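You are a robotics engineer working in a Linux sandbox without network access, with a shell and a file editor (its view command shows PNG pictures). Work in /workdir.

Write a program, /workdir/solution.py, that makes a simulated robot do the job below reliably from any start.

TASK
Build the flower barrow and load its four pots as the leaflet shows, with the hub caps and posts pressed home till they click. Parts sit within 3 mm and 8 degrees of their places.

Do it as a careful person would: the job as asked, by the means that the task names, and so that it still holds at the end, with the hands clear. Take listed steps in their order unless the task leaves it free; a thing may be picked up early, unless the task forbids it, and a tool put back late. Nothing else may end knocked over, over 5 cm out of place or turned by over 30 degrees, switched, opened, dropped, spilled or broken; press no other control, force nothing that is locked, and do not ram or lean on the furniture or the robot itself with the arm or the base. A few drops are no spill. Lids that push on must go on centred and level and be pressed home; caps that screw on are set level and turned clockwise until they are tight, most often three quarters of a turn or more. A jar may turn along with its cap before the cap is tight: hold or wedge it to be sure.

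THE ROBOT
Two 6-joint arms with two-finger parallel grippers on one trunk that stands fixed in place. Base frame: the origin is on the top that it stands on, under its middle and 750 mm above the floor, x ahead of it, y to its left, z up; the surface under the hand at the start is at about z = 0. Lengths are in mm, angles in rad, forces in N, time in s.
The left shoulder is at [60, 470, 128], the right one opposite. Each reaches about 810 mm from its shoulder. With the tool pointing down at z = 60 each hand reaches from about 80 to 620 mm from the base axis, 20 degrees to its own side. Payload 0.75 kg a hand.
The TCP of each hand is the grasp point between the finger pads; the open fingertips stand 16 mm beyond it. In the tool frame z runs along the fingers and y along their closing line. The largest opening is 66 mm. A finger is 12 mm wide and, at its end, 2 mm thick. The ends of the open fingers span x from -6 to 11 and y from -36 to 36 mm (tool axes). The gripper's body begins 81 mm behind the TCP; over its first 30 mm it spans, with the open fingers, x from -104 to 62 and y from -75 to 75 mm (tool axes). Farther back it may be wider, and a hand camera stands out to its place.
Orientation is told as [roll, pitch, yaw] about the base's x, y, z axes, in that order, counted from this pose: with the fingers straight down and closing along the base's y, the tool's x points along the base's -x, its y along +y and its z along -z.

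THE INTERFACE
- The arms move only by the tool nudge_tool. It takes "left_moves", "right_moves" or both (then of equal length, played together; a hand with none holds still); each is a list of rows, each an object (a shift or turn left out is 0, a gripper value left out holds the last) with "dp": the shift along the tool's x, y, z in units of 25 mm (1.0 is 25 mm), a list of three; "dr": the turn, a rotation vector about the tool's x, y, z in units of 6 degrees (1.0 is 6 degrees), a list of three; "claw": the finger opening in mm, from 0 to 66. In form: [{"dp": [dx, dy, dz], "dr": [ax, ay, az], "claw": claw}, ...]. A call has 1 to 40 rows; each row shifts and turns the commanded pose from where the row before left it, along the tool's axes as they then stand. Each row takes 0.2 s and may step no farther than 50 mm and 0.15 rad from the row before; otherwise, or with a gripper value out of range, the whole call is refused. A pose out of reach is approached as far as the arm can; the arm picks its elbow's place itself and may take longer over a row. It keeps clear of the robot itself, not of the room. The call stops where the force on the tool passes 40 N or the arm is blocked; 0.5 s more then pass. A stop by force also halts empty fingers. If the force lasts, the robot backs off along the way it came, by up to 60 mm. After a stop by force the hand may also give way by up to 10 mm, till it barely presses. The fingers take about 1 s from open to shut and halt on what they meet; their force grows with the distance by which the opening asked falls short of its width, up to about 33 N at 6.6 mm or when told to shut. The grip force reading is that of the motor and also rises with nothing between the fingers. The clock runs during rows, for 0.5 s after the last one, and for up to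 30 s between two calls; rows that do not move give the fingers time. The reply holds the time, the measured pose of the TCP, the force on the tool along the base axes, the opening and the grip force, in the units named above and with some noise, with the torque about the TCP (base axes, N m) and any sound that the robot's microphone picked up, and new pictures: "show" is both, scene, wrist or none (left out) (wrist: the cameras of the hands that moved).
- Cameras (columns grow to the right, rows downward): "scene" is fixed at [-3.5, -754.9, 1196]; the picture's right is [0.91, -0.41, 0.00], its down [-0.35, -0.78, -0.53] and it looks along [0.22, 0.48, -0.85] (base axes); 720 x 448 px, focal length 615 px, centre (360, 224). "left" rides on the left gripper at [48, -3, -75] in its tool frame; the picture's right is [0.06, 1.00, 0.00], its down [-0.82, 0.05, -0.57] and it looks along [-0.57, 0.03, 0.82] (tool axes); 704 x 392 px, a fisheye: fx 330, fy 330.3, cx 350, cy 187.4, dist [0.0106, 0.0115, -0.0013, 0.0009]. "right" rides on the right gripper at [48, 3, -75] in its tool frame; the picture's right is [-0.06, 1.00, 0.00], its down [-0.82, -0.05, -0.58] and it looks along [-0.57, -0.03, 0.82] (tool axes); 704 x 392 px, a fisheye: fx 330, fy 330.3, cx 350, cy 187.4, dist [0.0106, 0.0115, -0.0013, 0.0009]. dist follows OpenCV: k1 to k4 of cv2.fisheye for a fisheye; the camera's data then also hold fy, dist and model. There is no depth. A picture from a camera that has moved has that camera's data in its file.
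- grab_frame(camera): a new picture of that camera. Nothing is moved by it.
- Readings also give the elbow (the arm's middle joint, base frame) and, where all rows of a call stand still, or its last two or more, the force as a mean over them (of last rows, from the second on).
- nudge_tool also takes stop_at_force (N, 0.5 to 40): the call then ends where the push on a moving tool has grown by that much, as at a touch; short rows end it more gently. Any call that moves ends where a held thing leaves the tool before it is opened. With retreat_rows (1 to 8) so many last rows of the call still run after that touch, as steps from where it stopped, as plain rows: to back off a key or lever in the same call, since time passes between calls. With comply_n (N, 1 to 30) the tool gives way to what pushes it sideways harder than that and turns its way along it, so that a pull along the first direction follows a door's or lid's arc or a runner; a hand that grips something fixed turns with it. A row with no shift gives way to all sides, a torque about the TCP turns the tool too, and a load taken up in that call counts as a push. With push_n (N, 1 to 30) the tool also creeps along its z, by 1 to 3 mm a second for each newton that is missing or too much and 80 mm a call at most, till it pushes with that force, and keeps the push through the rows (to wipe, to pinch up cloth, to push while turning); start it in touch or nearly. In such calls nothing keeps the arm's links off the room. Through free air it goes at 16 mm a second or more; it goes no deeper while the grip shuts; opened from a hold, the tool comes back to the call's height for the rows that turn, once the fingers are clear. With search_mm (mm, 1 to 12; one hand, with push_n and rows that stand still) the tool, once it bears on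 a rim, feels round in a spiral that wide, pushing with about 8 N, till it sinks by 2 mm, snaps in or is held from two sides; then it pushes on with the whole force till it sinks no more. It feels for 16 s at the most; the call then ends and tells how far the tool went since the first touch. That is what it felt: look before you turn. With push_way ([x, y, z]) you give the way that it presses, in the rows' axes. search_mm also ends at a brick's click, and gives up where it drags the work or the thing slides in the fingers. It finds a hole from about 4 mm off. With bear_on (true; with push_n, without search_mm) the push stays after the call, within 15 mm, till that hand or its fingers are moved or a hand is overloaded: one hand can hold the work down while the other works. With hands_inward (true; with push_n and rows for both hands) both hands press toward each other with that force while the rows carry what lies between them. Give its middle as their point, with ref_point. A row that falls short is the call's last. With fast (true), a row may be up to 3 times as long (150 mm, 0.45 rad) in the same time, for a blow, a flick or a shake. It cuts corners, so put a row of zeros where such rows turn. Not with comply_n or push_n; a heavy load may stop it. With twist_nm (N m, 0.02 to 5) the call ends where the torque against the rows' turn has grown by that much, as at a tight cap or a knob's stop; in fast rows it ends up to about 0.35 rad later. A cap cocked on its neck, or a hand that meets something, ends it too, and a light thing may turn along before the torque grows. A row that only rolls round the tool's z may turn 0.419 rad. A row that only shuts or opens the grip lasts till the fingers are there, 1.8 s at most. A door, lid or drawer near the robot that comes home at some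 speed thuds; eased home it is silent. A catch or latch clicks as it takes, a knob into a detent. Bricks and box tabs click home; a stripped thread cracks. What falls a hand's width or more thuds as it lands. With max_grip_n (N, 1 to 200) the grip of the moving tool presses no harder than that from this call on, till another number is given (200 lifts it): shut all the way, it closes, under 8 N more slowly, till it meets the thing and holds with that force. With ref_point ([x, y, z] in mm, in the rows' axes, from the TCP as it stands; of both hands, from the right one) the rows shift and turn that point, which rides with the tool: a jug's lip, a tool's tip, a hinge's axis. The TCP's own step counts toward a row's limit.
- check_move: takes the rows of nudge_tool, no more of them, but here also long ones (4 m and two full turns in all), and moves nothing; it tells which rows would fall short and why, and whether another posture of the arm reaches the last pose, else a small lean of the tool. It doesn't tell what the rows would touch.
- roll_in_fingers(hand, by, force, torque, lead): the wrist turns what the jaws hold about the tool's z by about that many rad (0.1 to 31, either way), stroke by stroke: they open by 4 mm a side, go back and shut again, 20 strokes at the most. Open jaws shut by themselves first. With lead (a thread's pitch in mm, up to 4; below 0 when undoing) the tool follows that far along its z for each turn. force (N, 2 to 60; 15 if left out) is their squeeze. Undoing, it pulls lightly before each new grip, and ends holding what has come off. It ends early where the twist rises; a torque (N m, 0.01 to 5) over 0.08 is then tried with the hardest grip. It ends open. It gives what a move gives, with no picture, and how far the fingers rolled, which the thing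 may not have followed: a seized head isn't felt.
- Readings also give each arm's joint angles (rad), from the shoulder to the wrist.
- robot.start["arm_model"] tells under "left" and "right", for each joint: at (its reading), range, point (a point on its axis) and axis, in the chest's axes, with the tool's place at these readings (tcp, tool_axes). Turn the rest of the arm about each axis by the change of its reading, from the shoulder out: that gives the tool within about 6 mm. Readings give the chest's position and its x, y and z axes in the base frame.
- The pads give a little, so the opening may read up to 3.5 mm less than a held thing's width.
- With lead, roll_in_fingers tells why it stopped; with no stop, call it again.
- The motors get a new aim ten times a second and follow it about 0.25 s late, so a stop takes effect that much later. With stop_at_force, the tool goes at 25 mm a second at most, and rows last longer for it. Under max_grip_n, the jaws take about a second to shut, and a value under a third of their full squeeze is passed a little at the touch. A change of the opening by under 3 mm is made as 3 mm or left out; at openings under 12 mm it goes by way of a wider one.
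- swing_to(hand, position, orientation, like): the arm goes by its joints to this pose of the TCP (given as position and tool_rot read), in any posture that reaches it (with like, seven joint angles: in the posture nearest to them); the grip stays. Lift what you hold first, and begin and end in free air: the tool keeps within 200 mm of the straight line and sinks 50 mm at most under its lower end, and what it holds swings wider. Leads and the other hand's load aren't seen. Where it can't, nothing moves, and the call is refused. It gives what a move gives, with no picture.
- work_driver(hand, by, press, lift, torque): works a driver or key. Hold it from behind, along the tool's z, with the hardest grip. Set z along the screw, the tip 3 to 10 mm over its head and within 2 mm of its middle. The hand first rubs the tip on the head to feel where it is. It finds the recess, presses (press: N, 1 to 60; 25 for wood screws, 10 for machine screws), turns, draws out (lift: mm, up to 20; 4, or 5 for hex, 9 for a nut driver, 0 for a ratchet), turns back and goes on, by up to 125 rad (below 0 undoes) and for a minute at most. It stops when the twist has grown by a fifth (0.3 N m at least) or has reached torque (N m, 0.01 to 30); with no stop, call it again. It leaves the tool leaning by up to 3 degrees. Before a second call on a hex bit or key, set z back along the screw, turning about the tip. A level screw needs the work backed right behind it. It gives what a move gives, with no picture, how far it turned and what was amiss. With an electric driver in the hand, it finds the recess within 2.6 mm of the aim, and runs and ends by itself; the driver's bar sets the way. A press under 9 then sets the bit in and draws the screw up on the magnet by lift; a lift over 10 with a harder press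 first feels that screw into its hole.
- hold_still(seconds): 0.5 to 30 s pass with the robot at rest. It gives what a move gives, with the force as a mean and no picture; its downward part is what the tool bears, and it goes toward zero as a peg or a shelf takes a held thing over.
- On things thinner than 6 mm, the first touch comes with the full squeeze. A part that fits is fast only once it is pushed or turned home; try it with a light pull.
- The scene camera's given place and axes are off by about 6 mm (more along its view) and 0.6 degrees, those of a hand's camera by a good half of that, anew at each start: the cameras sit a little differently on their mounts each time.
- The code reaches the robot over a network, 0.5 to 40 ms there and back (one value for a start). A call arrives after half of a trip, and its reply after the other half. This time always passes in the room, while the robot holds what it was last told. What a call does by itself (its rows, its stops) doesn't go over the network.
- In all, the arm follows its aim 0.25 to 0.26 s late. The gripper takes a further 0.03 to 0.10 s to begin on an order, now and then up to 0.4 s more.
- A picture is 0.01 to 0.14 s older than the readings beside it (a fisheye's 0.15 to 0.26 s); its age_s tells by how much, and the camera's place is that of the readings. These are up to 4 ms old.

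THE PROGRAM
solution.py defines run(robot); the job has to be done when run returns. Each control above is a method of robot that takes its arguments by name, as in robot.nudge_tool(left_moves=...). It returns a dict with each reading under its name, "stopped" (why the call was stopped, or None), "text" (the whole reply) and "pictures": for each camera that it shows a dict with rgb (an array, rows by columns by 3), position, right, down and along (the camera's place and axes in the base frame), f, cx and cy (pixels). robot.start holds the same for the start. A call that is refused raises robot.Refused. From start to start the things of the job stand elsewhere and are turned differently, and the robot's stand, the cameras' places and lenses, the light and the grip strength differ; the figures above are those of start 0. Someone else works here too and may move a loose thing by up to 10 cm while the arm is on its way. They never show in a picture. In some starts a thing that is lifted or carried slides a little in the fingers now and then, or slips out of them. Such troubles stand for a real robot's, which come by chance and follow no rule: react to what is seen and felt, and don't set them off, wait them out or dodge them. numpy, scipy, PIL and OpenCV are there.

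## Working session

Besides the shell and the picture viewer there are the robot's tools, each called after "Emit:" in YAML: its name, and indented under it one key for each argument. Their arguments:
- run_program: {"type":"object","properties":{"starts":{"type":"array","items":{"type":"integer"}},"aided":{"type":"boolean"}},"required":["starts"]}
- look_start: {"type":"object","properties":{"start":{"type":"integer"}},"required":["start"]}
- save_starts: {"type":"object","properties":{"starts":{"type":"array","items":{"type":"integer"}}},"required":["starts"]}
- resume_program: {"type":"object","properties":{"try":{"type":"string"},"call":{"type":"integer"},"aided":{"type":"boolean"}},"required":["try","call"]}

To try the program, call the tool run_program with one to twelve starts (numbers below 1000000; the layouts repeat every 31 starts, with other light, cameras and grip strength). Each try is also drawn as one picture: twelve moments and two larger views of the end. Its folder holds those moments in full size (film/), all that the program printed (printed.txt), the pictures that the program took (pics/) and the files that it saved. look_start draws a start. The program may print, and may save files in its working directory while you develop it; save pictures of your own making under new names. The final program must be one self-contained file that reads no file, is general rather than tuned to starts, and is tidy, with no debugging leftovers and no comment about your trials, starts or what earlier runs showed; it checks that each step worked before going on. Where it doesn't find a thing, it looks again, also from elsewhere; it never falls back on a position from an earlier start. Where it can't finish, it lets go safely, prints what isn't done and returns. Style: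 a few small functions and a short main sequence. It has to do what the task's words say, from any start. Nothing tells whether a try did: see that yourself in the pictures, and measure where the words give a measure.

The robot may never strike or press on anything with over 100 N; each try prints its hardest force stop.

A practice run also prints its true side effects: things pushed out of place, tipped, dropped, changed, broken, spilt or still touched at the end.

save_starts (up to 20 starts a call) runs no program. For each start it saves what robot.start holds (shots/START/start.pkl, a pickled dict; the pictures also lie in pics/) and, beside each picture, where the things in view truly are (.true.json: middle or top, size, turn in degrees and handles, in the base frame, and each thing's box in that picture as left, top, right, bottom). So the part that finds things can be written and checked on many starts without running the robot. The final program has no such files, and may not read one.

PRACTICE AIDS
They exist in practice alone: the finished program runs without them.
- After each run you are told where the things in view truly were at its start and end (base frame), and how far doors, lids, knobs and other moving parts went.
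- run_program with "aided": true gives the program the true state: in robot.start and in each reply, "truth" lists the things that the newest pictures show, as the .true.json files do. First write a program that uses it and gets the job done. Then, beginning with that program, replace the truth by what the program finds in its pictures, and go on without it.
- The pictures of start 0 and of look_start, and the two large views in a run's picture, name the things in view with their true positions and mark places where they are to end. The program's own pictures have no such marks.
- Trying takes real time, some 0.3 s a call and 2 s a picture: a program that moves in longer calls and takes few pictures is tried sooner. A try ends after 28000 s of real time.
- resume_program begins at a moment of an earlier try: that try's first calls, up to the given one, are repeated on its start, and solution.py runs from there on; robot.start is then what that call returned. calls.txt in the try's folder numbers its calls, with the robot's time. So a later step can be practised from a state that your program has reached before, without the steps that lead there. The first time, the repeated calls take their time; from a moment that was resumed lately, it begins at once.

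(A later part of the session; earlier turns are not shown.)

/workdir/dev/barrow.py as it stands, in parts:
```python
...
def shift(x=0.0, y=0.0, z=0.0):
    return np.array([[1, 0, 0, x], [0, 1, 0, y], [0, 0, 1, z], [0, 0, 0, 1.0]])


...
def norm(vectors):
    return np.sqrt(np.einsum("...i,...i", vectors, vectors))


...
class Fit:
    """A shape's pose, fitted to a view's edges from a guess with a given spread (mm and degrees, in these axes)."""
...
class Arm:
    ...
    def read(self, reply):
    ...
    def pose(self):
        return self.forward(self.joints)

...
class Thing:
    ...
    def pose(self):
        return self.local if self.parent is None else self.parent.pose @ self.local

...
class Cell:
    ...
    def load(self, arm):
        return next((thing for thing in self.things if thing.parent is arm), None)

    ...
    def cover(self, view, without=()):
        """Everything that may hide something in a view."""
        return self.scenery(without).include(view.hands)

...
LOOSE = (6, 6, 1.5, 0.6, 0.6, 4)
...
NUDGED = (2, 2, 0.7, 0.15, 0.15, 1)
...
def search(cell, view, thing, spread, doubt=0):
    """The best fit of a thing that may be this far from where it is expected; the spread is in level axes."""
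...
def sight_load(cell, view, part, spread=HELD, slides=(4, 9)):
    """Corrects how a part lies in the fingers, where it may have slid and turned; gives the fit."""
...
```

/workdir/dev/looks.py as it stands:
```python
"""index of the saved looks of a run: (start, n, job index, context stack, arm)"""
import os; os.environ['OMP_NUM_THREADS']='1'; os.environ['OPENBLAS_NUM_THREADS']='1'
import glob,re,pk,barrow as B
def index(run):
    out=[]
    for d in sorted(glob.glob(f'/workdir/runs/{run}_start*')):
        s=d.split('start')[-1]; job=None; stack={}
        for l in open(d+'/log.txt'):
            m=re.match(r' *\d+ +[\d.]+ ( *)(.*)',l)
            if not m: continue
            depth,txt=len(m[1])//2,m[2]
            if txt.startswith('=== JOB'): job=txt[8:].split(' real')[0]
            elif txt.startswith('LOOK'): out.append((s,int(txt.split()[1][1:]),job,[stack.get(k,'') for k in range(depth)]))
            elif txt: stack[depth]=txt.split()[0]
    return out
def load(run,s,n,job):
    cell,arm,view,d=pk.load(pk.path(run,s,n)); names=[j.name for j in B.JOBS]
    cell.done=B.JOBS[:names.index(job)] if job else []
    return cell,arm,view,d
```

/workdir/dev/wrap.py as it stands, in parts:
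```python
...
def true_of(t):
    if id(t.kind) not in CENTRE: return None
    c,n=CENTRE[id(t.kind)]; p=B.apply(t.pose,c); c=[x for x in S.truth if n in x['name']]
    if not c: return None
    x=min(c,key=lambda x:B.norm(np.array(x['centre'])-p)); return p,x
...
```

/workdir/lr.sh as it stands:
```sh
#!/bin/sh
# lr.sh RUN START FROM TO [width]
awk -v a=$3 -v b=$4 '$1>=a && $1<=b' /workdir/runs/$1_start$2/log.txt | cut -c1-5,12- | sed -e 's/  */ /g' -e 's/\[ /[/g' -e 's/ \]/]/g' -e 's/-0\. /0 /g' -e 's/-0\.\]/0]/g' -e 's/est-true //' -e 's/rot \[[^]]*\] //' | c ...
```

Emit:
run_program:
  starts: [100,101,102,103,104,105,106,107]
  aided: true

```text
start 100: the program ran to its end; ended at 3260 s after 1324 calls; force stops 5, the hardest at 46 N; side effects: none; picture: runs/025_start100/film.png
truly, at the start (base frame, mm): barrow body middle [267.0, -83.0, 27.0], turned -97.0 degrees; pink wheel middle [316.0, 225.0, 37.0], turned -96.0 degrees; picket rail middle [160.0, 200.0, 28.0], turned -96.0 degrees; pink wheel middle [308.0, 140.0, 37.0], turned -96.0 degrees; picket rail middle [205.0, 196.0, 28.0], turned -96.0 degrees; white flower pot middle [161.0, -171.0, 25.0], turned -121.0 degrees; blue flower pot middle [184.0, -318.0, 25.0], turned -76.0 degrees; yellow flower pot middle [303.0, -378.0, 25.0], turned 105.0 degrees; purple flower pot middle [219.0, -474.0, 25.0], turned 80.0 degrees; striped awning middle [500.0, -339.0, 12.0], turned -94.0 degrees; shop sign middle [254.0, 139.0, 28.0], turned -96.0 degrees; hub cap middle [360.0, -464.0, 8.0], turned 96.0 degrees; awning post middle [265.0, 245.0, 74.0], turned -96.0 degrees; hub cap middle [252.0, -255.0, 8.0], turned -99.0 degrees; awning post middle [260.0, 190.0, 74.0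], turned -96.0 degrees; flower barrow leaflet middle [492.0, 41.0, 133.0], turned -87.0 degrees
truly, at the end (base frame, mm): barrow body middle [193.0, -20.0, 27.0], turned 161.0 degrees; pink wheel middle [284.0, 10.0, 29.0], turned 161.0 degrees; picket rail middle [223.0, 3.0, 62.0], turned 160.0 degrees; pink wheel middle [246.0, -99.0, 29.0], turned 161.0 degrees; picket rail middle [201.0, -59.0, 63.0], turned 161.0 degrees; white flower pot middle [283.0, -51.0, 70.0], turned -117.0 degrees; blue flower pot middle [236.0, -36.0, 70.0], turned 61.0 degrees; yellow flower pot middle [197.0, -16.0, 70.0], turned 44.0 degrees; purple flower pot middle [142.0, -2.0, 70.0], turned 63.0 degrees; striped awning middle [204.0, -27.0, 126.0], turned 159.0 degrees; shop sign middle [254.0, 139.0, 28.0], turned -96.0 degrees; hub cap middle [242.0, -110.0, 30.0], turned -19.0 degrees; awning post middle [111.0, 9.0, 108.0], turned 36.0 degrees; hub cap middle [246.0, -220.0, 9.0], turned 4.0 degrees; awning post middle [362.0, 348.0, 6.0], turned -109.0 degrees; little flower pot middle [325.0, 505.0, 19.0], turned -90.0 degrees
CLICKS cap 2 1
CLICKS post 1 2
END | jobs 10 failed ['cap 2', 'post 1', 'awning'] calls 1324 looks 376 t 3260 real 3242 cpu 202
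pecks WwWcCWBYPRRPA
drops ['cap 2', 'rail 1', 'post 1', 'awning']
troubles ["274:cap 2 isn't where it was", '294:e is no room to work on the barrow', '332:e is no way to fit the cap 2', '372:cap 2 lies askew in the fingers', '394:cap 2 lies askew in the fingers', '414:cap 2 lies askew in the fingers', "615:rail 1 isn't where it was", "705:rail 1 isn't where it was", "852:post 1 isn't where it was", '891:left arm was stopped in row 6 (left hand): the']

start 101: the program ran to its end; ended at 1904 s after 864 calls; force stops 1, the hardest at 64 N; side effects: none; picture: runs/025_start101/film.png
truly, at the start (base frame, mm): barrow body middle [292.0, 15.0, 27.0], turned -7.0 degrees; pink wheel middle [389.0, 269.0, 37.0], turned -94.0 degrees; picket rail middle [234.0, 238.0, 28.0], turned -94.0 degrees; pink wheel middle [383.0, 183.0, 37.0], turned -94.0 degrees; picket rail middle [279.0, 235.0, 28.0], turned -94.0 degrees; white flower pot middle [286.0, -218.0, 25.0], turned -74.0 degrees; blue flower pot middle [119.0, -122.0, 25.0], turned -45.0 degrees; yellow flower pot middle [221.0, -304.0, 25.0], turned 98.0 degrees; purple flower pot middle [19.0, -233.0, 25.0], turned 104.0 degrees; striped awning middle [390.0, -398.0, 12.0], turned 147.0 degrees; shop sign middle [330.0, 180.0, 28.0], turned -94.0 degrees; hub cap middle [199.0, -413.0, 8.0], turned -47.0 degrees; awning post middle [337.0, 287.0, 74.0], turned -94.0 degrees; hub cap middle [310.0, -71.0, 8.0], turned -159.0 degrees; awning post middle [333.0, 232.0, 74.0], turned -94.0 degrees; flower barrow leaflet middle [565.0, -46.0, 133.0], turned -91.0 degrees
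truly, at the end (base frame, mm): barrow body middle [249.0, 15.0, 27.0], turned -16.0 degrees; pink wheel middle [160.0, -19.0, 29.0], turned -16.0 degrees; picket rail middle [220.0, -10.0, 62.0], turned -16.0 degrees; pink wheel middle [191.0, 91.0, 29.0], turned -16.0 degrees; picket rail middle [246.0, 79.0, 16.0], turned -28.0 degrees; white flower pot middle [157.0, 40.0, 70.0], turned -82.0 degrees; blue flower pot middle [204.0, 27.0, 70.0], turned -52.0 degrees; yellow flower pot middle [252.0, 13.0, 70.0], turned 99.0 degrees; purple flower pot middle [301.0, -1.0, 70.0], turned -76.0 degrees; striped awning middle [228.0, 21.0, 160.0], turned -16.0 degrees; shop sign middle [229.0, 21.0, 179.0], turned -16.0 degrees; hub cap middle [157.0, -31.0, 30.0], turned 164.0 degrees; awning post middle [332.0, -9.0, 108.0], turned -136.0 degrees; awning post middle [125.0, 50.0, 108.0], turned 170.0 degrees; drilled block middle [307.0, 235.0, 10.0], turned -94.0 degrees; flower barrow leaflet middle [565.0, -46.0, 133.0], turned -91.0 degrees
CLICKS cap 1 0
END | jobs 12 failed ['cap 1', 'rail 2'] calls 864 looks 207 t 1904 real 1780 cpu 123
pecks WWCWBYPRPPAS
drops ['cap 1', 'wheel 1', 'rail 2']
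troubles ["221:cap 1 isn't where it was", "245:cap 1 isn't where it was", "292:cap 1 isn't where it was", "316:cap 1 isn't where it was", "341:cap 1 isn't where it was", '394:left arm was stopped in row 6 (left hand): the', '408:left arm was stopped in row 30 (left hand): th', '629:e is no room to work on the barrow', '651:e is no way to fit the rail 2', '663:e is no way to fit the rail 2']

start 102: the program ran to its end; ended at 3492 s after 1415 calls; force stops 4, the hardest at 49 N; side effects: none; picture: runs/025_start102/film.png
truly, at the start (base frame, mm): barrow body middle [250.0, -26.0, 27.0], turned 2.0 degrees; pink wheel middle [361.0, 247.0, 37.0], turned -55.0 degrees; picket rail middle [259.0, 127.0, 28.0], turned -55.0 degrees; pink wheel middle [410.0, 177.0, 37.0], turned -55.0 degrees; picket rail middle [296.0, 153.0, 28.0], turned -55.0 degrees; white flower pot middle [365.0, -516.0, 25.0], turned -141.0 degrees; blue flower pot middle [188.0, -122.0, 25.0], turned -3.0 degrees; yellow flower pot middle [111.0, -191.0, 25.0], turned -132.0 degrees; purple flower pot middle [203.0, -312.0, 25.0], turned 6.0 degrees; striped awning middle [397.0, -255.0, 12.0], turned -77.0 degrees; shop sign middle [370.0, 141.0, 28.0], turned -55.0 degrees; hub cap middle [326.0, -415.0, 8.0], turned 22.0 degrees; awning post middle [309.0, 229.0, 74.0], turned -55.0 degrees; hub cap middle [227.0, -525.0, 8.0], turned 157.0 degrees; awning post middle [341.0, 184.0, 74.0], turned -55.0 degrees; drilled block middle [320.0, 170.0, 10.0], turned -55.0 degrees
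truly, at the end (base frame, mm): barrow body middle [235.0, 10.0, 27.0], turned -20.0 degrees; pink wheel middle [145.0, -18.0, 29.0], turned -20.0 degrees; picket rail middle [238.0, 87.0, 20.0], turned -100.0 degrees; pink wheel middle [183.0, 89.0, 30.0], turned -20.0 degrees; picket rail middle [226.0, 48.0, 62.0], turned -20.0 degrees; white flower pot middle [145.0, 41.0, 70.0], turned -138.0 degrees; blue flower pot middle [192.0, 25.0, 70.0], turned -13.0 degrees; yellow flower pot middle [236.0, 1.0, 70.0], turned -142.0 degrees; purple flower pot middle [277.0, -11.0, 71.0], turned -49.0 degrees; striped awning middle [146.0, -9.0, 93.0], turned -63.0 degrees; shop sign middle [370.0, 141.0, 28.0], turned -56.0 degrees; hub cap middle [187.0, 101.0, 30.0], turned 160.0 degrees; awning post middle [325.0, -51.0, 58.0], turned 168.0 degrees; awning post middle [112.0, 56.0, 109.0], turned -81.0 degrees; drilled block middle [320.0, 170.0, 10.0], turned -56.0 degrees; little flower pot middle [275.0, 455.0, 19.0], turned -90.0 degrees
CLICKS post 2 3
END | jobs 10 failed ['rail 1', 'post 2', 'awning'] calls 1415 looks 445 t 3492 real 3141 cpu 267
pecks WwWCCWBYPRPA
drops ['cap 1', 'blue pot', 'rail 1', 'post 2']
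troubles ["205:cap 1 isn't where it was", "541:rail 1 can't be found", "615:rail 1 can't be found", "641:rail 1 isn't where it was", '655:e is no way to fit the rail 1', "730:rail 1 can't be moved", '770:e is no room to work on the barrow', "963:post 2 isn't where it was", '1012:right arm was stopped in row 6 (right hand): t', '1043:left arm was stopped in row 8 (left hand): the']

start 103: the program ran to its end; ended at 2486 s after 1039 calls; force stops 2, the hardest at 50 N; side effects: none; picture: runs/025_start103/film.png
truly, at the start (base frame, mm): barrow body middle [267.0, 16.0, 27.0], turned -15.0 degrees; pink wheel middle [358.0, 231.0, 37.0], turned -125.0 degrees; picket rail middle [210.0, 287.0, 28.0], turned -125.0 degrees; pink wheel middle [309.0, 161.0, 37.0], turned -125.0 degrees; picket rail middle [247.0, 261.0, 28.0], turned -125.0 degrees; white flower pot middle [236.0, -330.0, 25.0], turned 47.0 degrees; blue flower pot middle [204.0, -254.0, 25.0], turned 62.0 degrees; yellow flower pot middle [100.0, -276.0, 25.0], turned 173.0 degrees; purple flower pot middle [376.0, -322.0, 25.0], turned -134.0 degrees; striped awning middle [481.0, -284.0, 12.0], turned -84.0 degrees; shop sign middle [262.0, 187.0, 28.0], turned -125.0 degrees; hub cap middle [296.0, -169.0, 8.0], turned 114.0 degrees; awning post middle [324.0, 274.0, 74.0], turned -125.0 degrees; hub cap middle [311.0, -102.0, 8.0], turned -149.0 degrees; awning post middle [292.0, 229.0, 74.0], turned -125.0 degrees; drilled block middle [272.0, 244.0, 10.0], turned -125.0 degrees
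truly, at the end (base frame, mm): barrow body middle [252.0, 6.0, 27.0], turned 1.0 degrees; pink wheel middle [177.0, -53.0, 29.0], turned 1.0 degrees; picket rail middle [231.0, -27.0, 62.0], turned -179.0 degrees; pink wheel middle [174.0, 61.0, 29.0], turned 1.0 degrees; picket rail middle [227.0, 225.0, 23.0], turned -93.0 degrees; white flower pot middle [151.0, 4.0, 72.0], turned 58.0 degrees; blue flower pot middle [205.0, 14.0, 70.0], turned 44.0 degrees; yellow flower pot middle [255.0, 6.0, 70.0], turned 95.0 degrees; purple flower pot middle [306.0, 6.0, 70.0], turned 25.0 degrees; striped awning middle [193.0, 5.0, 97.0], turned -6.0 degrees; shop sign middle [261.0, 189.0, 29.0], turned -125.0 degrees; hub cap middle [177.0, -65.0, 30.0], turned -179.0 degrees; awning post middle [339.0, 8.0, 108.0], turned 0.0 degrees; hub cap middle [174.0, 73.0, 30.0], turned 1.0 degrees; awning post middle [245.0, 129.0, 19.0], turned 161.0 degrees; drilled block middle [271.0, 244.0, 10.0], turned -125.0 degrees
CLICKS post 1 2
END | jobs 10 failed ['rail 2', 'post 1', 'awning'] calls 1039 looks 287 t 2486 real 2202 cpu 165
pecks WWCCWBYPRP
drops ['cap 1', 'purple pot', 'rail 2', 'post 1', 'awning']
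troubles ['454:e is no way to fit the rail 2', '468:e is no way to fit the rail 2', '486:e is no way to fit the rail 2', '501:e is no way to fit the rail 2', '515:e is no way to fit the rail 2', '565:e is no way to fit the rail 2', "666:fingers didn't close on the post 1", '696:left arm was stopped in row 6 (left hand): the', '715:right arm was stopped in row 6 (right hand): t', '727:e is no way to fit the post 1']

start 104: the program ran to its end; ended at 1260 s after 467 calls; force stops 0; side effects: none; picture: runs/025_start104/film.png
truly, at the start (base frame, mm): barrow body middle [324.0, -11.0, 27.0], turned 93.0 degrees; pink wheel middle [386.0, 317.0, 37.0], turned -127.0 degrees; picket rail middle [240.0, 377.0, 28.0], turned -127.0 degrees; pink wheel middle [334.0, 248.0, 37.0], turned -127.0 degrees; picket rail middle [276.0, 350.0, 28.0], turned -127.0 degrees; white flower pot middle [317.0, -359.0, 25.0], turned 23.0 degrees; blue flower pot middle [121.0, 166.0, 25.0], turned 139.0 degrees; yellow flower pot middle [204.0, -324.0, 25.0], turned 160.0 degrees; purple flower pot middle [146.0, -70.0, 25.0], turned -121.0 degrees; striped awning middle [442.0, -370.0, 12.0], turned -102.0 degrees; shop sign middle [288.0, 275.0, 28.0], turned -127.0 degrees; hub cap middle [416.0, 14.0, 8.0], turned 125.0 degrees; awning post middle [353.0, 360.0, 74.0], turned -127.0 degrees; hub cap middle [305.0, -196.0, 8.0], turned 15.0 degrees; awning post middle [320.0, 317.0, 74.0], turned -127.0 degrees; drilled block middle [300.0, 332.0, 10.0], turned -127.0 degrees
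truly, at the end (base frame, mm): barrow body middle [222.0, 15.0, 27.0], turned 166.0 degrees; pink wheel middle [309.0, 51.0, 29.0], turned 166.0 degrees; picket rail middle [239.0, 377.0, 28.0], turned -127.0 degrees; pink wheel middle [281.0, -58.0, 29.0], turned 166.0 degrees; picket rail middle [275.0, 350.0, 28.0], turned -127.0 degrees; white flower pot middle [317.0, -359.0, 25.0], turned 23.0 degrees; blue flower pot middle [121.0, 166.0, 25.0], turned 139.0 degrees; yellow flower pot middle [204.0, -324.0, 25.0], turned 160.0 degrees; purple flower pot middle [146.0, -70.0, 25.0], turned -121.0 degrees; striped awning middle [442.0, -370.0, 12.0], turned -102.0 degrees; shop sign middle [288.0, 275.0, 28.0], turned -127.0 degrees; awning post middle [352.0, 361.0, 74.0], turned -127.0 degrees; hub cap middle [278.0, -71.0, 30.0], turned -14.0 degrees; awning post middle [319.0, 317.0, 74.0], turned -127.0 degrees; flower barrow leaflet middle [550.0, 35.0, 133.0], turned -89.0 degrees; drilled block middle [299.0, 332.0, 10.0], turned -127.0 degrees
EXC Trouble("the cap 2 can't be found") | jobs 3 failed ['cap 2'] calls 467 looks 147 t 1260 real 1229 cpu 106
pecks WWC
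drops ['cap 2']
troubles ["198:cap 2 isn't where it was", "270:cap 2 can't be moved", "312:cap 2 can't be found", "334:cap 2 can't be moved", "377:cap 2 can't be found", "420:cap 2 can't be found", "467:cap 2 can't be found"]

start 105: the program ran to its end; ended at 1724 s after 789 calls; force stops 0; side effects: none; picture: runs/025_start105/film.png
truly, at the start (base frame, mm): barrow body middle [182.0, 114.0, 27.0], turned 6.0 degrees; pink wheel middle [321.0, 337.0, 37.0], turned -87.0 degrees; picket rail middle [170.0, 289.0, 28.0], turned -87.0 degrees; pink wheel middle [325.0, 251.0, 37.0], turned -87.0 degrees; picket rail middle [215.0, 291.0, 28.0], turned -87.0 degrees; white flower pot middle [97.0, -21.0, 25.0], turned -113.0 degrees; blue flower pot middle [330.0, -24.0, 25.0], turned 64.0 degrees; yellow flower pot middle [200.0, -318.0, 25.0], turned -111.0 degrees; purple flower pot middle [300.0, -118.0, 25.0], turned 16.0 degrees; striped awning middle [414.0, -408.0, 12.0], turned -30.0 degrees; shop sign middle [273.0, 242.0, 28.0], turned -87.0 degrees; hub cap middle [155.0, -147.0, 8.0], turned 112.0 degrees; awning post middle [268.0, 349.0, 74.0], turned -87.0 degrees; hub cap middle [99.0, -174.0, 8.0], turned 53.0 degrees; awning post middle [270.0, 294.0, 74.0], turned -87.0 degrees; flower barrow leaflet middle [551.0, 22.0, 133.0], turned -90.0 degrees
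truly, at the end (base frame, mm): barrow body middle [244.0, 10.0, 27.0], turned 19.0 degrees; pink wheel middle [191.0, -68.0, 29.0], turned -161.0 degrees; picket rail middle [235.0, -27.0, 62.0], turned -161.0 degrees; pink wheel middle [154.0, 38.0, 29.0], turned -161.0 degrees; picket rail middle [213.0, 33.0, 62.0], turned 19.0 degrees; white flower pot middle [153.0, -23.0, 70.0], turned -62.0 degrees; blue flower pot middle [200.0, -6.0, 70.0], turned -79.0 degrees; yellow flower pot middle [247.0, 11.0, 70.0], turned -106.0 degrees; purple flower pot middle [294.0, 27.0, 70.0], turned -15.0 degrees; striped awning middle [224.0, 3.0, 160.0], turned 19.0 degrees; shop sign middle [224.0, 3.0, 179.0], turned 19.0 degrees; hub cap middle [195.0, -80.0, 30.0], turned 19.0 degrees; awning post middle [326.0, 38.0, 108.0], turned -102.0 degrees; hub cap middle [150.0, 50.0, 30.0], turned -161.0 degrees; awning post middle [122.0, -33.0, 108.0], turned -131.0 degrees; flower barrow leaflet middle [551.0, 23.0, 133.0], turned -90.0 degrees
END | jobs 14 failed [] calls 789 looks 179 t 1724 real 1783 cpu 84
pecks WWCCWBYPRRPPAS
drops ['cap 2', 'awning']
troubles ['171:left arm was stopped in row 5 (left hand): the', "321:cap 2 isn't where it was", "346:cap 2 isn't where it was", "369:cap 2 isn't where it was", "392:cap 2 isn't where it was"]

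start 106: the program ran to its end; ended at 2638 s after 1527 calls; force stops 0; side effects: none; picture: runs/025_start106/film.png
truly, at the start (base frame, mm): barrow body middle [230.0, 37.0, 27.0], turned -105.0 degrees; pink wheel middle [383.0, 353.0, 37.0], turned -97.0 degrees; picket rail middle [226.0, 331.0, 28.0], turned -97.0 degrees; pink wheel middle [373.0, 268.0, 37.0], turned -97.0 degrees; picket rail middle [271.0, 326.0, 28.0], turned -97.0 degrees; white flower pot middle [52.0, -228.0, 25.0], turned 65.0 degrees; blue flower pot middle [412.0, -90.0, 25.0], turned -31.0 degrees; yellow flower pot middle [96.0, -148.0, 25.0], turned -143.0 degrees; purple flower pot middle [334.0, -298.0, 25.0], turned 17.0 degrees; striped awning middle [506.0, -337.0, 12.0], turned 24.0 degrees; shop sign middle [320.0, 268.0, 28.0], turned -97.0 degrees; hub cap middle [185.0, -330.0, 8.0], turned -97.0 degrees; awning post middle [332.0, 374.0, 74.0], turned -97.0 degrees; hub cap middle [198.0, -413.0, 8.0], turned -86.0 degrees; awning post middle [326.0, 319.0, 74.0], turned -97.0 degrees; drilled block middle [301.0, 322.0, 10.0], turned -97.0 degrees
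truly, at the end (base frame, mm): barrow body middle [232.0, 4.0, 27.0], turned -18.0 degrees; pink wheel middle [143.0, -27.0, 29.0], turned -18.0 degrees; picket rail middle [202.0, -20.0, 62.0], turned -18.0 degrees; pink wheel middle [177.0, 80.0, 29.0], turned 162.0 degrees; picket rail middle [221.0, 40.0, 62.0], turned -18.0 degrees; white flower pot middle [140.0, 33.0, 70.0], turned 62.0 degrees; blue flower pot middle [188.0, 17.0, 70.0], turned -76.0 degrees; yellow flower pot middle [235.0, 2.0, 70.0], turned -136.0 degrees; purple flower pot middle [283.0, -13.0, 70.0], turned 17.0 degrees; striped awning middle [361.0, -437.0, 12.0], turned -176.0 degrees; shop sign middle [242.0, 179.0, 17.0], turned 180.0 degrees; hub cap middle [181.0, 92.0, 30.0], turned -18.0 degrees; awning post middle [315.0, -23.0, 108.0], turned -168.0 degrees; hub cap middle [139.0, -39.0, 30.0], turned -18.0 degrees; awning post middle [109.0, 43.0, 108.0], turned -167.0 degrees; drilled block middle [301.0, 323.0, 10.0], turned -97.0 degrees
END | jobs 12 failed ['awning', 'sign'] calls 1527 looks 388 t 2638 real 3073 cpu 111
pecks WWCCWBYPRRPPaaaaaaaaaaaaaaaaaaaaaaaaaaaaaaaaaaaaaaaaaaaaaaaa
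drops ['wheel 1', 'cap 2', 'awning']
troubles ["498:rail 2 isn't home", "729:awning didn't go in", "864:awning didn't go in", "1004:awning didn't go in", "1141:awning didn't go in", "1275:awning didn't go in", "1401:awning didn't go in", "1433:left arm can't reach its goal", "1447:left arm can't reach its goal", "1459:left arm can't reach its goal"]

start 107: the program ran to its end; ended at 2062 s after 925 calls; force stops 0; side effects: none; picture: runs/025_start107/film.png
truly, at the start (base frame, mm): barrow body middle [295.0, -1.0, 27.0], turned -90.0 degrees; pink wheel middle [413.0, 319.0, 37.0], turned -109.0 degrees; picket rail middle [256.0, 332.0, 28.0], turned -109.0 degrees; pink wheel middle [385.0, 238.0, 37.0], turned -109.0 degrees; picket rail middle [298.0, 317.0, 28.0], turned -109.0 degrees; white flower pot middle [383.0, -104.0, 25.0], turned -121.0 degrees; blue flower pot middle [51.0, -299.0, 25.0], turned -51.0 degrees; yellow flower pot middle [165.0, -66.0, 25.0], turned -149.0 degrees; purple flower pot middle [242.0, -372.0, 25.0], turned -18.0 degrees; striped awning middle [398.0, -277.0, 12.0], turned -97.0 degrees; shop sign middle [333.0, 250.0, 28.0], turned -109.0 degrees; hub cap middle [252.0, -178.0, 8.0], turned -108.0 degrees; awning post middle [368.0, 350.0, 74.0], turned -109.0 degrees; hub cap middle [194.0, -186.0, 8.0], turned -14.0 degrees; awning post middle [350.0, 299.0, 74.0], turned -109.0 degrees; flower barrow leaflet middle [555.0, -52.0, 133.0], turned -91.0 degrees
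truly, at the end (base frame, mm): barrow body middle [242.0, 8.0, 27.0], turned 18.0 degrees; pink wheel middle [187.0, -68.0, 29.0], turned -163.0 degrees; picket rail middle [232.0, -29.0, 62.0], turned 18.0 degrees; pink wheel middle [153.0, 39.0, 29.0], turned 18.0 degrees; picket rail middle [213.0, 33.0, 62.0], turned 18.0 degrees; white flower pot middle [151.0, -21.0, 70.0], turned -116.0 degrees; blue flower pot middle [198.0, -6.0, 70.0], turned -9.0 degrees; yellow flower pot middle [245.0, 9.0, 70.0], turned -168.0 degrees; purple flower pot middle [293.0, 24.0, 70.0], turned 55.0 degrees; striped awning middle [222.0, 2.0, 160.0], turned -162.0 degrees; shop sign middle [222.0, 2.0, 179.0], turned 18.0 degrees; awning post middle [325.0, 35.0, 108.0], turned -135.0 degrees; hub cap middle [149.0, 51.0, 30.0], turned 18.0 degrees; awning post middle [119.0, -31.0, 108.0], turned -101.0 degrees; flower barrow leaflet middle [555.0, -52.0, 133.0], turned -91.0 degrees; drilled block middle [326.0, 307.0, 10.0], turned -109.0 degrees
CLICKS cap 2 1
END | jobs 13 failed ['cap 2'] calls 925 looks 234 t 2062 real 1947 cpu 150
pecks WwWCWBYPRRPPaAS
drops ['cap 1', 'yellow pot', 'rail 1']
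troubles ['241:e is no way to fit the cap 1', '249:e is no way to fit the cap 1', "309:cap 2 isn't where it was", "363:cap 2 isn't where it was", "383:cap 2 can't be moved", '415:e is no way to fit the cap 2', '454:e is no way to fit the cap 2', '481:e is no way to fit the cap 2', '511:e is no way to fit the cap 2', '693:e is no way to fit the rail 1']
```

```bash
cd /workdir; grep -h "DROPPED" runs/025_start*/log.txt | grep '!!' | sed -E 's/ +/ /g' | cut -c1-100; ./lr.sh 025 101 195 300 150 | grep -v -E "move |relax|claw|look_at" | head -60
```

```text
 250 606.0 !! stopped: DROPPED the cap 2 at [306.2 380.5 289.4] 
 580 1314.2 !! stopped: DROPPED the rail 1 at [200.6 83.5 184.8] 
 814 1929.4 !! stopped: DROPPED the post 1 at [347.2 295.5 306.1] 
1078 2569.9 !! stopped: DROPPED the awning at [ 525.9 -328. 190.3] stops so far: 5, the hardest at 4
 61 199.2 !! stopped: DROPPED the cap 1 at [ 375.8 -264.7 44. ] 
 119 324.5 !! stopped: DROPPED the wheel 1 at [204.9 111.6 98.3] 
 618 1389.7 !! stopped: DROPPED the rail 2 at [293.5 39.9 134.1] stops so far: 1, the hardest at 64 
 182 465.6 !! stopped: DROPPED the cap 1 at [ 377.9 -332.2 118.9] 
 366 848.3 !! stopped: DROPPED the blue pot at [187.5 -1.7 135. ] 
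 470 1032.6 !! stopped: DROPPED the rail 1 at [251.8 73.1 164.3] 
 887 2134.4 !! stopped: DROPPED the post 2 at [311. -29.3 175.3] 
 167 420.9 !! stopped: DROPPED the cap 1 at [406.5 206.4 243.9] 
 369 809.3 !! stopped: DROPPED the purple pot at [306.3 4.6 105.2] 
 443 982.5 !! stopped: DROPPED the rail 2 at [250.2 129.8 111.8] 
 635 1484.0 !! stopped: DROPPED the post 1 at [240.2 95.5 175.9] 
 855 1969.5 !! stopped: DROPPED the awning at [261.6 -37.3 287.9] stops so far: 2, the hardest at 50
 228 559.0 !! stopped: DROPPED the cap 2 at [292.5 336.5 250.6] 
 281 691.8 !! stopped: DROPPED the cap 2 at [312.2 24.2 162.4] 
 715 1578.1 !! stopped: DROPPED the awning at [ 388. -178.9 214.8] 
 87 240.5 !! stopped: DROPPED the wheel 1 at [191.8 105.4 113.3] 
 267 630.8 !! stopped: DROPPED the cap 2 at [ 242.5 -137.4 110.2] 
 591 1244.4 !! stopped: DROPPED the awning at [ 414.4 -139.2 268.8] 
 203 464.9 !! stopped: DROPPED the cap 1 at [273. 406.4 288.2] 
 601 1437.2 !! stopped: DROPPED the yellow pot at [ 299.7 -144.7 115.9] 
 678 1576.0 !! stopped: DROPPED the rail 1 at [288. 69.5 159.7] 
 197 look
 198 LOOK #48 left
 198 sight_load wheel 2 q 0.89 n 80 moved [0. 0.1 0 0.2 -0.1 0.] [[4.3 -2.8 1.] yaw -0.8 tilt 90.2/90]
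 198 search body q 0.81 n 168 moved [0. -0.1 0.2 -0.1 0.1 0.] [[4.5 -4.8 -0.4] yaw -0.6 tilt 0.4/0]
 198 -> look None offsets [-0.5 0.1 20.1]
 199 offsets [-1.2 0. 14.6] mateF [-1. -5.6 18.4]
 200 offsets [0.2 0.7 11.] mateF [0.4 -4.7 20.6]
 200 look
 201 LOOK #49 left
 201 sight_load wheel 2 q 0.86 n 76 moved [0 0.1 0. -0.1 -0.1 0] [[4.3 -3.4 1.7] yaw -0.6 tilt 90.1/90]
 201 search body q 0.75 n 123 moved [-0.1 0.5 0.2 0. 0.1 -0.2] [[4.5 -4.4 -0.2] yaw -0.8 tilt 0.5/0]
 201 -> look None offsets [0.5 0.5 11.9]
 201 -> peck True offsets [0.5 0.5 11.9]
 201 push_home False
 202 PUSH l 4 moved [1.9 7.2 -0.2] F [0.3 -7.1 5.4]
 202 offsets [0.3 0.3 4.2] mateF [0. -2.8 19.]
 202 look
 203 LOOK #50 left
 203 sight_load wheel 2 q 0.84 n 73 moved [0. 0.1 -0.1 0.3 0. 0.1] [[4.3 -3.5 1.6] yaw -1.6 tilt 91.2/90]
 203 search body q 0.73 n 102 moved [0. -0.1 -0.3 0. 0.1 -0.2] [[4.5 -4.6 -0.5] yaw -1.0 tilt 0.5/0]
 203 -> look None offsets [0.4 0.7 3.8]
 204 PUSH l 7 moved [0.8 6.7 -0.3] F [0.3 -10.3 2.5]
 204 offsets [-0.7 0.4 -2.9] mateF [-0.6 -0.8 16.3]
 204 look
 205 LOOK #51 left
 205 sight_load wheel 2 q 0.86 n 73 moved [0.1 0.1 0. -0.1 -0.2 0.1] [[5.1 -2.8 1.4] yaw -1.2 tilt 91.0/90]
 205 search body q 0.70 n 95 moved [-0.2 1.7 -0.2 0.1 0. -0.7] [[4.7 -4.2 -0.7] yaw -0.7 tilt 0.6/0]
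 205 -> look None offsets [0.2 0.7 -0.6]
 205 -> push_home None offsets [0.2 0.7 -0.6]
 206 withdraw left 14.0
 211 withdraw right 0
 214 home left
 215 LOOK #52 left
 215 search body q 0.70 n 160 moved [-0.1 0.1 0.4 0.1 0 -0.1] [[4.6 -5.1 -0.3] yaw -0.8 tilt 0.6/0]
 215 search wheel 2 q 0.78 n 67 moved [-0.1 -0.1 0.2 -0.8 0. 0] [[4.7 -2.7 1.6] yaw -1.2 tilt 90.3/90]
 215 -> home True offsets [0. 0. 0.]
 218 press_posts
 218 === JOB cap 1 real 640s cpu 46s
 218 do_job cap 1
 218 make_way cap 1
 218 carry cap 1
 218 take_hold right cap 1 [-0.9 -3.3 20.] 18
 221 LOOK #53 right
 221 search cap 1 q 0.38 n 28 moved [2.2 7.4 -1. 0. -0.2 0] [[-4.7 0.4 -2.3] yaw 4.9 tilt 1.1/135]
 221 TROUBLE the cap 1 isn't where it was
 221 recover
 227 survey body,cap 1
 229 LOOK #54 right
 229 find body
 229 search body q 0.96 n 450 moved [-0.9 0.5 -0.7 -0.5 -0.3 0.5] [[3.8 -3.8 -0.8] yaw -0.3 tilt 0.2/0]
 229 -> found [231.6 21. -0.8] [[3.8 -3.8 -0.8] yaw -0.3 tilt 0.2/0]
 229 find cap 1
 229 search cap 1 q 0.62 n 31 moved [-2.3 -0.7 0 -0.3 0.1 2.2] [[0.6 -7.1 -1.5] yaw 7.2 tilt 0.7/135]
 229 detect cap 1 q 0.70 [341.4 -250.8 0] on [[0.3 -6.8 -1.] yaw -42.8 tilt 0.4/135]
 231 LOOK #55 right
 231 detect cap 1 q 0.50 [339. -249.6 -0.5] on [[-2.1 -5.7 -1.5] yaw -23.4 tilt 0.3/135]
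 231 tell_ends cap 1
 233 LOOK #56 right
 233 search cap 1 q 0.37 n 28 moved [0.1 -1. 0.7 0.2 0.1 -0.1] [[-2.7 -4.9 -0.8] yaw -23.4 tilt 0.3/135]
 235 LOOK #57 right
```

```bash
cd /workdir/dev; cat > t35.py <<'E'
import re,sys,glob,pickle,numpy as np
NAMES={'cap':'hub cap','rail':'picket rail','post':'awning post','awning':'striped awning','wheel':'pink wheel','sign':'shop sign'}
for d in sorted(glob.glob('/workdir/runs/%s_start*'%sys.argv[1])):
    L=open(d+'/log.txt').read().split('\n')
    for i,l in enumerate(L):
        m=re.search(r'!! stopped: DROPPED the (.*) at \[(.*?)\]',l)
        if not m: continue
        name=m[1]; tn=NAMES.get(name.split()[0],name.replace(' ',' flower ')); looks=[int(x.split('#')[1].split()[0]) for x in L[i:] if 'LOOK #' in x][:14]
        before=[int(x.split('#')[1].split()[0]) for x in L[:i] if 'LOOK #' in x][-25:]; old=[]
        for n in before: old+=[np.array(x['centre']) for x in pickle.load(open(d+'/o/%03d.pkl'%n,'rb'))['truth'] if x['name']==tn and not x.get('tilt')]
        seen=[]
        for n in looks:
            D=pickle.load(open(d+'/o/%03d.pkl'%n,'rb'))
            for x in D['truth']:
                if x['name']==tn and not any(np.linalg.norm(x['centre']-o)<4 for o in old):
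                    s='(%d,%d,%d t%s)'%(*x['centre'],x.get('tilt',0))
                    if not any(np.linalg.norm(x['centre']-c)<4 for _,c in seen): seen.append(('#%d'%n+s,np.array(x['centre'])))
        print(d[-3:],l.split()[0],name,'from',np.array(m[2].split(),float).astype(int),*[s for s,_ in seen][:5])
E
python t35.py 025 | cut -c1-200
```

```text
100 250 cap 2 from [306 380 289] #56(234,-110,30 t90) #56(287,364,9 t135)
100 580 rail 1 from [200  83 184] #136(138,148,23 t91)
100 814 post 1 from [347 295 306] #208(362,348,6 t90)
100 1078 awning from [ 525 -328  190] #286(519,-336,12 t0) #294(212,-52,216 t0) #296(215,-49,173 t0) #298(213,-52,161 t0)
101 61 cap 1 from [ 375 -264   44] #24(341,-244,9 t135)
101 119 wheel 1 from [204 111  98] #36(389,269,37 t90) #36(220,112,29 t90) #39(239,424,254 t90) #40(194,112,51 t90) #41(192,107,29 t89)
101 618 rail 2 from [293  39 134] #150(246,79,16 t0)
102 182 cap 1 from [ 377 -332  118] #45(351,-436,8 t180) #47(343,-369,8 t180) #56(106,165,23 t89) #57(109,165,9 t90) #58(110,163,48 t90)
102 366 blue pot from [187  -1 135] #78(187,-27,79 t0) #82(181,1,123 t0) #83(182,2,84 t1) #84(182,4,70 t1)
102 470 rail 1 from [251  73 164] #100(239,87,20 t101)
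102 887 post 2 from [311 -29 175] #254(319,-65,58 t92)
103 167 cap 1 from [406 206 243] #44(445,168,8 t180) #48(114,161,31 t90) #49(115,160,9 t90) #50(247,422,278 t54) #51(179,97,64 t91)
103 369 purple pot from [306   4 105] #83(248,-421,258 t2) #85(307,5,102 t3) #86(307,2,73 t1) #96(306,5,70 t0)
103 443 rail 2 from [250 129 111] #98(228,225,23 t91)
103 635 post 1 from [240  95 175] #158(245,129,19 t105)
103 855 awning from [261 -37 287] #215(193,5,97 t7)
104 228 cap 2 from [292 336 250] #54(171,514,9 t90) #54(278,-71,30 t90)
105 281 cap 2 from [312  24 162] #60(257,-41,62 t180) #60(306,-62,30 t90) #68(205,42,82 t179) #68(156,62,50 t91) #69(206,43,62 t180)
105 715 awning from [ 388 -178  214] #162(394,-202,12 t0) #167(227,4,212 t0) #169(225,4,176 t0) #171(224,3,163 t2)
106 87 wheel 1 from [191 105 113] #29(383,353,37 t90) #29(242,135,29 t90) #32(247,418,262 t90) #33(179,103,63 t90) #34(179,97,29 t90)
106 267 cap 2 from [ 242 -137  110] #58(180,99,30 t90) #58(258,-279,8 t0) #62(259,-271,49 t1) #63(181,95,30 t90) #63(135,-56,63 t91)
106 591 awning from [ 414 -139  268] #129(416,-180,12 t0) #131(179,20,214 t0) #133(180,21,174 t0) #135(180,21,170 t0)
107 203 cap 1 from [273 406 288] #49(332,369,28 t0)
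107 601 yellow pot from [ 299 -144  115] #166(316,-258,19 t72) #169(250,12,121 t1) #170(247,10,81 t1) #171(248,10,70 t1)
107 678 rail 1 from [288  69 159] #181(309,122,3 t91) #187(236,-160,171 t47) #189(240,-29,103 t1) #192(231,-29,72 t1) #193(231,-31,62 t0)
```

```bash
cd /workdir; ./lr.sh 025 106 591 665 175 | grep -v -E "move |relax|claw|look_at|^ *[0-9]+ look$" | head -48
```

```text
 591 !! stopped: DROPPED the awning at [414.4 -139.2 268.8] 
 591 TROUBLE the right arm was stopped: DROPPED the awning at [414.4 -139.2 268.8]
 591 back_out
 591 -> back_out None offsets [158.5 -197.8 101.2] [315. 9.8 98.6]
 591 recover
 597 survey body,awning
 599 LOOK #129 right
 599 find body
 599 search body q 0.74 n 353 moved [-2.4 -1.4 0.7 -0.2 0.1 -0.6] [[-2.8 2.5 0.7] yaw 0.0 tilt 0.2/0]
 599 -> found [208. 12.6 0.7] [[-2.8 2.5 0.7] yaw 0.0 tilt 0.2/0]
 599 find awning
 599 search awning q 0.79 n 446 moved [0.9 6.3 -0.2 -0.2 0.3 -4.] [[1.2 35.6 -0.7] yaw 0.7 tilt 0.4/0]
 599 -> found [417.2 -144.4 -0.2] [[1.2 35.6 -0.7] yaw 0.7 tilt 0.4/0]
 599 === JOB awning real 1375s cpu 53s
 599 do_job awning
 599 take_hold right awning [-3.5 0. 17.5] 59
 601 LOOK #130 right
 601 search awning q 0.85 n 423 moved [-0.8 1.3 0.1 -0.2 0.3 -0.3] [[-0.1 34.9 -0.5] yaw 0.4 tilt 0.1/0]
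 606 approach
 610 LOOK #131 right
 610 sight_load awning q 0.79 n 363 moved [0.1 0.1 0.1 -0.2 0. 0.3] [[29.6 -7.4 -0.1] yaw 0.2 tilt 0.2/0]
 610 watch
 611 LOOK #132 left
 611 search awning q 0.62 n 269 moved [0.2 -0.1 -1.1 -0.2 0.3 -0.1] [[29.8 -7.4 -1.3] yaw 0.1 tilt 0.5/0]
 611 search body q 0.73 n 417 moved [0.2 1.7 0.6 -0.1 0.3 -0.2] [[-2. 3.9 0.5] yaw -0.2 tilt 0.3/0]
 611 -> watch None offsets [-0.8 -1.1 54.3] [-0.8 -2.5 52.9]
 611 -> look None offsets [-0.8 -1.1 54.3] [-0.8 -2.5 52.9]
 611 -> approach None offsets [-0.8 -1.1 54.3] [-0.8 -2.5 52.9]
 611 peck
 615 LOOK #133 right
 615 sight_load awning q 0.78 n 361 moved [0 0. 0 0 0. 0.] [[29.6 -6.7 -0.1] yaw -0.2 tilt 0.3/0]
 615 watch
 616 LOOK #134 left
 616 search awning q 0.66 n 291 moved [0.1 0.3 -0.4 -0.3 0.2 0] [[29.8 -6.5 -0.6] yaw -0.2 tilt 0.6/0]
 616 search body q 0.73 n 363 moved [0.3 -0.2 -0.1 0 0.3 -0.1] [[-1.9 3.6 -0.2] yaw -0.3 tilt 0.3/0]
 616 -> watch None offsets [-0.2 0.4 14.3] [-0.2 0.3 14.4]
 616 -> look None offsets [-0.2 0.4 14.3] [-0.2 0.3 14.4]
 620 LOOK #135 right
 620 sight_load awning q 0.78 n 361 moved [0. 0 0. 0 0.1 0] [[29.7 -6.9 -0.1] yaw -0.3 tilt 0.4/0]
 620 watch
 621 LOOK #136 left
 621 search awning q 0.65 n 289 moved [0.5 0.9 -0.2 -0.4 0.2 0] [[30.4 -6.2 -0.3] yaw -0.3 tilt 0.6/0]
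 621 search body q 0.74 n 366 moved [-0.4 -0.5 -0.4 -0.1 0.2 0.] [[-2.4 3.3 -0.5] yaw -0.2 tilt 0.2/0]
 621 -> watch None offsets [0.2 0.4 10.3] [0.3 0.7 10.9]
 621 -> look None offsets [0.2 0.4 10.3] [0.3 0.7 10.9]
 621 back_out
 623 -> back_out None offsets [0.5 0.4 17.6] [0.5 0.4 17.7]
 623 -> peck False offsets [0.5 0.4 17.6] [0.5 0.4 17.7]
```

```bash
cd /workdir/dev; cat > t36.py <<'E'
import looks,barrow as B,numpy as np,sys,collections,pk,cv2,wrap
from barrow import *
res=collections.defaultdict(list)
for run in ('024','025'):
  for s,n,job,st in looks.index(run):
    if job=='awning' and st[-1] in ('take_hold','look','watch','survey','find') and int(s) not in (100,102,103):
        if s=='106' and n>140: continue
        cell,arm,view,d=looks.load(run,s,n,job); p=cell['awning']; p.lost=False
        r=wrap.true_of(p)
        if not r: continue
        c,x=r; e=(np.array(x['centre'])-c)@p.pose[:3,:3]
        if norm(e[1:])>12: continue
        p.local=p.local@shift(32.55*round(e[0]/32.55))
        f=sight_load(cell,view,p) if p.parent is arm else search(cell,view,p,LOOSE,10)
        if not f.good: continue
        cov=cell.cover(view,[p]); fs=[Fit(view,p.kind.shape,f.pose@shift(k*32.55),NUDGED,cov,(3,2)) for k in (0,1,-1)]
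        res[st[-1]].append((max(g.quality for g in fs[1:])/fs[0].quality,max(g.quality**2*g.count for g in fs[1:])/(fs[0].quality**2*fs[0].count)))
for k,v in res.items(): v=np.array(v); print(k,len(v),'q ratio',*np.percentile(v[:,0],[0,50,90,100]).round(2).tolist(),'merit ratio',*np.percentile(v[:,1],[0,50,90,100]).round(2).tolist())
E
timeout 500 python t36.py 2>&1 | tail; cd ..;  ./lr.sh 025 107 203 260 165 | grep -v -E "move |relax|claw|look_at|^ *[0-9]+ look$| (search|find) body|> found" | head -40
```

```text
take_hold 17 q ratio 0.83 0.87 0.91 0.92 merit ratio 0.48 0.57 0.65 0.66
look 52 q ratio 0.85 0.88 0.92 0.96 merit ratio 0.56 0.66 0.77 0.88
watch 52 q ratio 0.77 0.87 0.93 1.0 merit ratio 0.45 0.57 0.69 0.83
survey 3 q ratio 0.76 0.77 0.81 0.82 merit ratio 0.34 0.45 0.53 0.55
 203 !! stopped: DROPPED the cap 1 at [273. 406.4 288.2] 
 203 TROUBLE the left arm was stopped: DROPPED the cap 1 at [273. 406.4 288.2]
 203 recover
 208 survey body,cap 1
 210 LOOK #49 left
 210 find cap 1
 210 search cap 1 q 0.00 n 0 moved [0. 0. 0. 0. 0. 0.] [[-70. 43.2 -20.] yaw -34.9 tilt 0.0/0]
 210 detect cap 1 q 0.85 [330.4 380.6 29.2] on [[-1.6 3.6 1.1] yaw 64.9 tilt 90.0/0]
 212 LOOK #50 left
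 212 detect cap 1 q 0.73 [339.4 373.2 29.5] on [[1.1 -0.7 1.5] yaw 12.9 tilt 90.0/0]
 212 tell_ends cap 1
 214 LOOK #51 left
 214 search cap 1 q 0.49 n 40 moved [0.1 -3.6 -1. 0.2 -1.6 0.] [[1.9 0. -2.2] yaw 11.3 tilt 90.1/0]
 216 LOOK #52 left
 216 search cap 1 q 0.50 n 43 moved [-2.8 1.4 -2.9 0.6 8.1 0] [[2.5 2.4 2.8] yaw 20.9 tilt 90.5/0]
 216 search cap 1 q 0.50 n 43 moved [0 -0.1 0. 0.1 0.3 0] [[2.5 2.4 2.7] yaw 21.2 tilt 90.7/0]
 216 search cap 1 q 0.45 n 35 moved [0.3 0.5 0.7 -0.1 -2. 0.] [[3. 2.9 2.3] yaw 23.0 tilt 89.6/0]
 218 LOOK #53 left
 218 search cap 1 q 0.48 n 40 moved [-0.5 0.4 0.3 0.4 3.4 0] [[2.3 2.2 3.1] yaw 24.3 tilt 90.9/0]
 220 LOOK #54 left
 220 search cap 1 q 0.55 n 47 moved [0.3 -1.5 0.8 0.1 -2.6 0.] [[1.9 1.9 1.3] yaw 18.3 tilt 90.6/0]
 220 search cap 1 q 0.57 n 49 moved [0.2 -0.8 0.3 0.1 -0.5 0.] [[1.8 1.7 0.5] yaw 17.8 tilt 90.7/0]
 220 search cap 1 q 0.59 n 41 moved [1. 0.5 1.6 -0.1 -10.7 0.1] [[2.6 3.3 0.7] yaw 29.0 tilt 89.5/0]
 222 LOOK #55 left
 222 search cap 1 q 0.51 n 47 moved [0.6 -1.3 0.5 0.2 -3.1 0.] [[1.7 1.5 0] yaw 15.3 tilt 90.8/0]
 222 search cap 1 q 0.53 n 49 moved [0. -0.2 0. 0.1 -0.3 0.] [[1.6 1.5 -0.2] yaw 14.9 tilt 90.9/0]
 222 search cap 1 q 0.53 n 41 moved [0.7 1.2 1.6 -0.1 -8.7 0.1] [[2.5 2.9 -1.2] yaw 24.0 tilt 89.3/0]
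 224 LOOK #56 left
 224 search cap 1 q 0.43 n 35 moved [0.4 -0.8 -0.1 0.4 1.5 0] [[2.1 1.1 -0.9] yaw 16.8 tilt 91.1/0]
 224 === JOB cap 1 real 616s cpu 33s
 224 do_job cap 1
 224 make_way cap 1
 224 carry cap 1
 224 hand_over cap 1
 224 carry cap 1
 224 make_room
 224 carry body
 225 take_hold right body [0. 3.5 64.5] 20
 227 LOOK #57 right
 234 set_down right body [230. -10. 0.]
```

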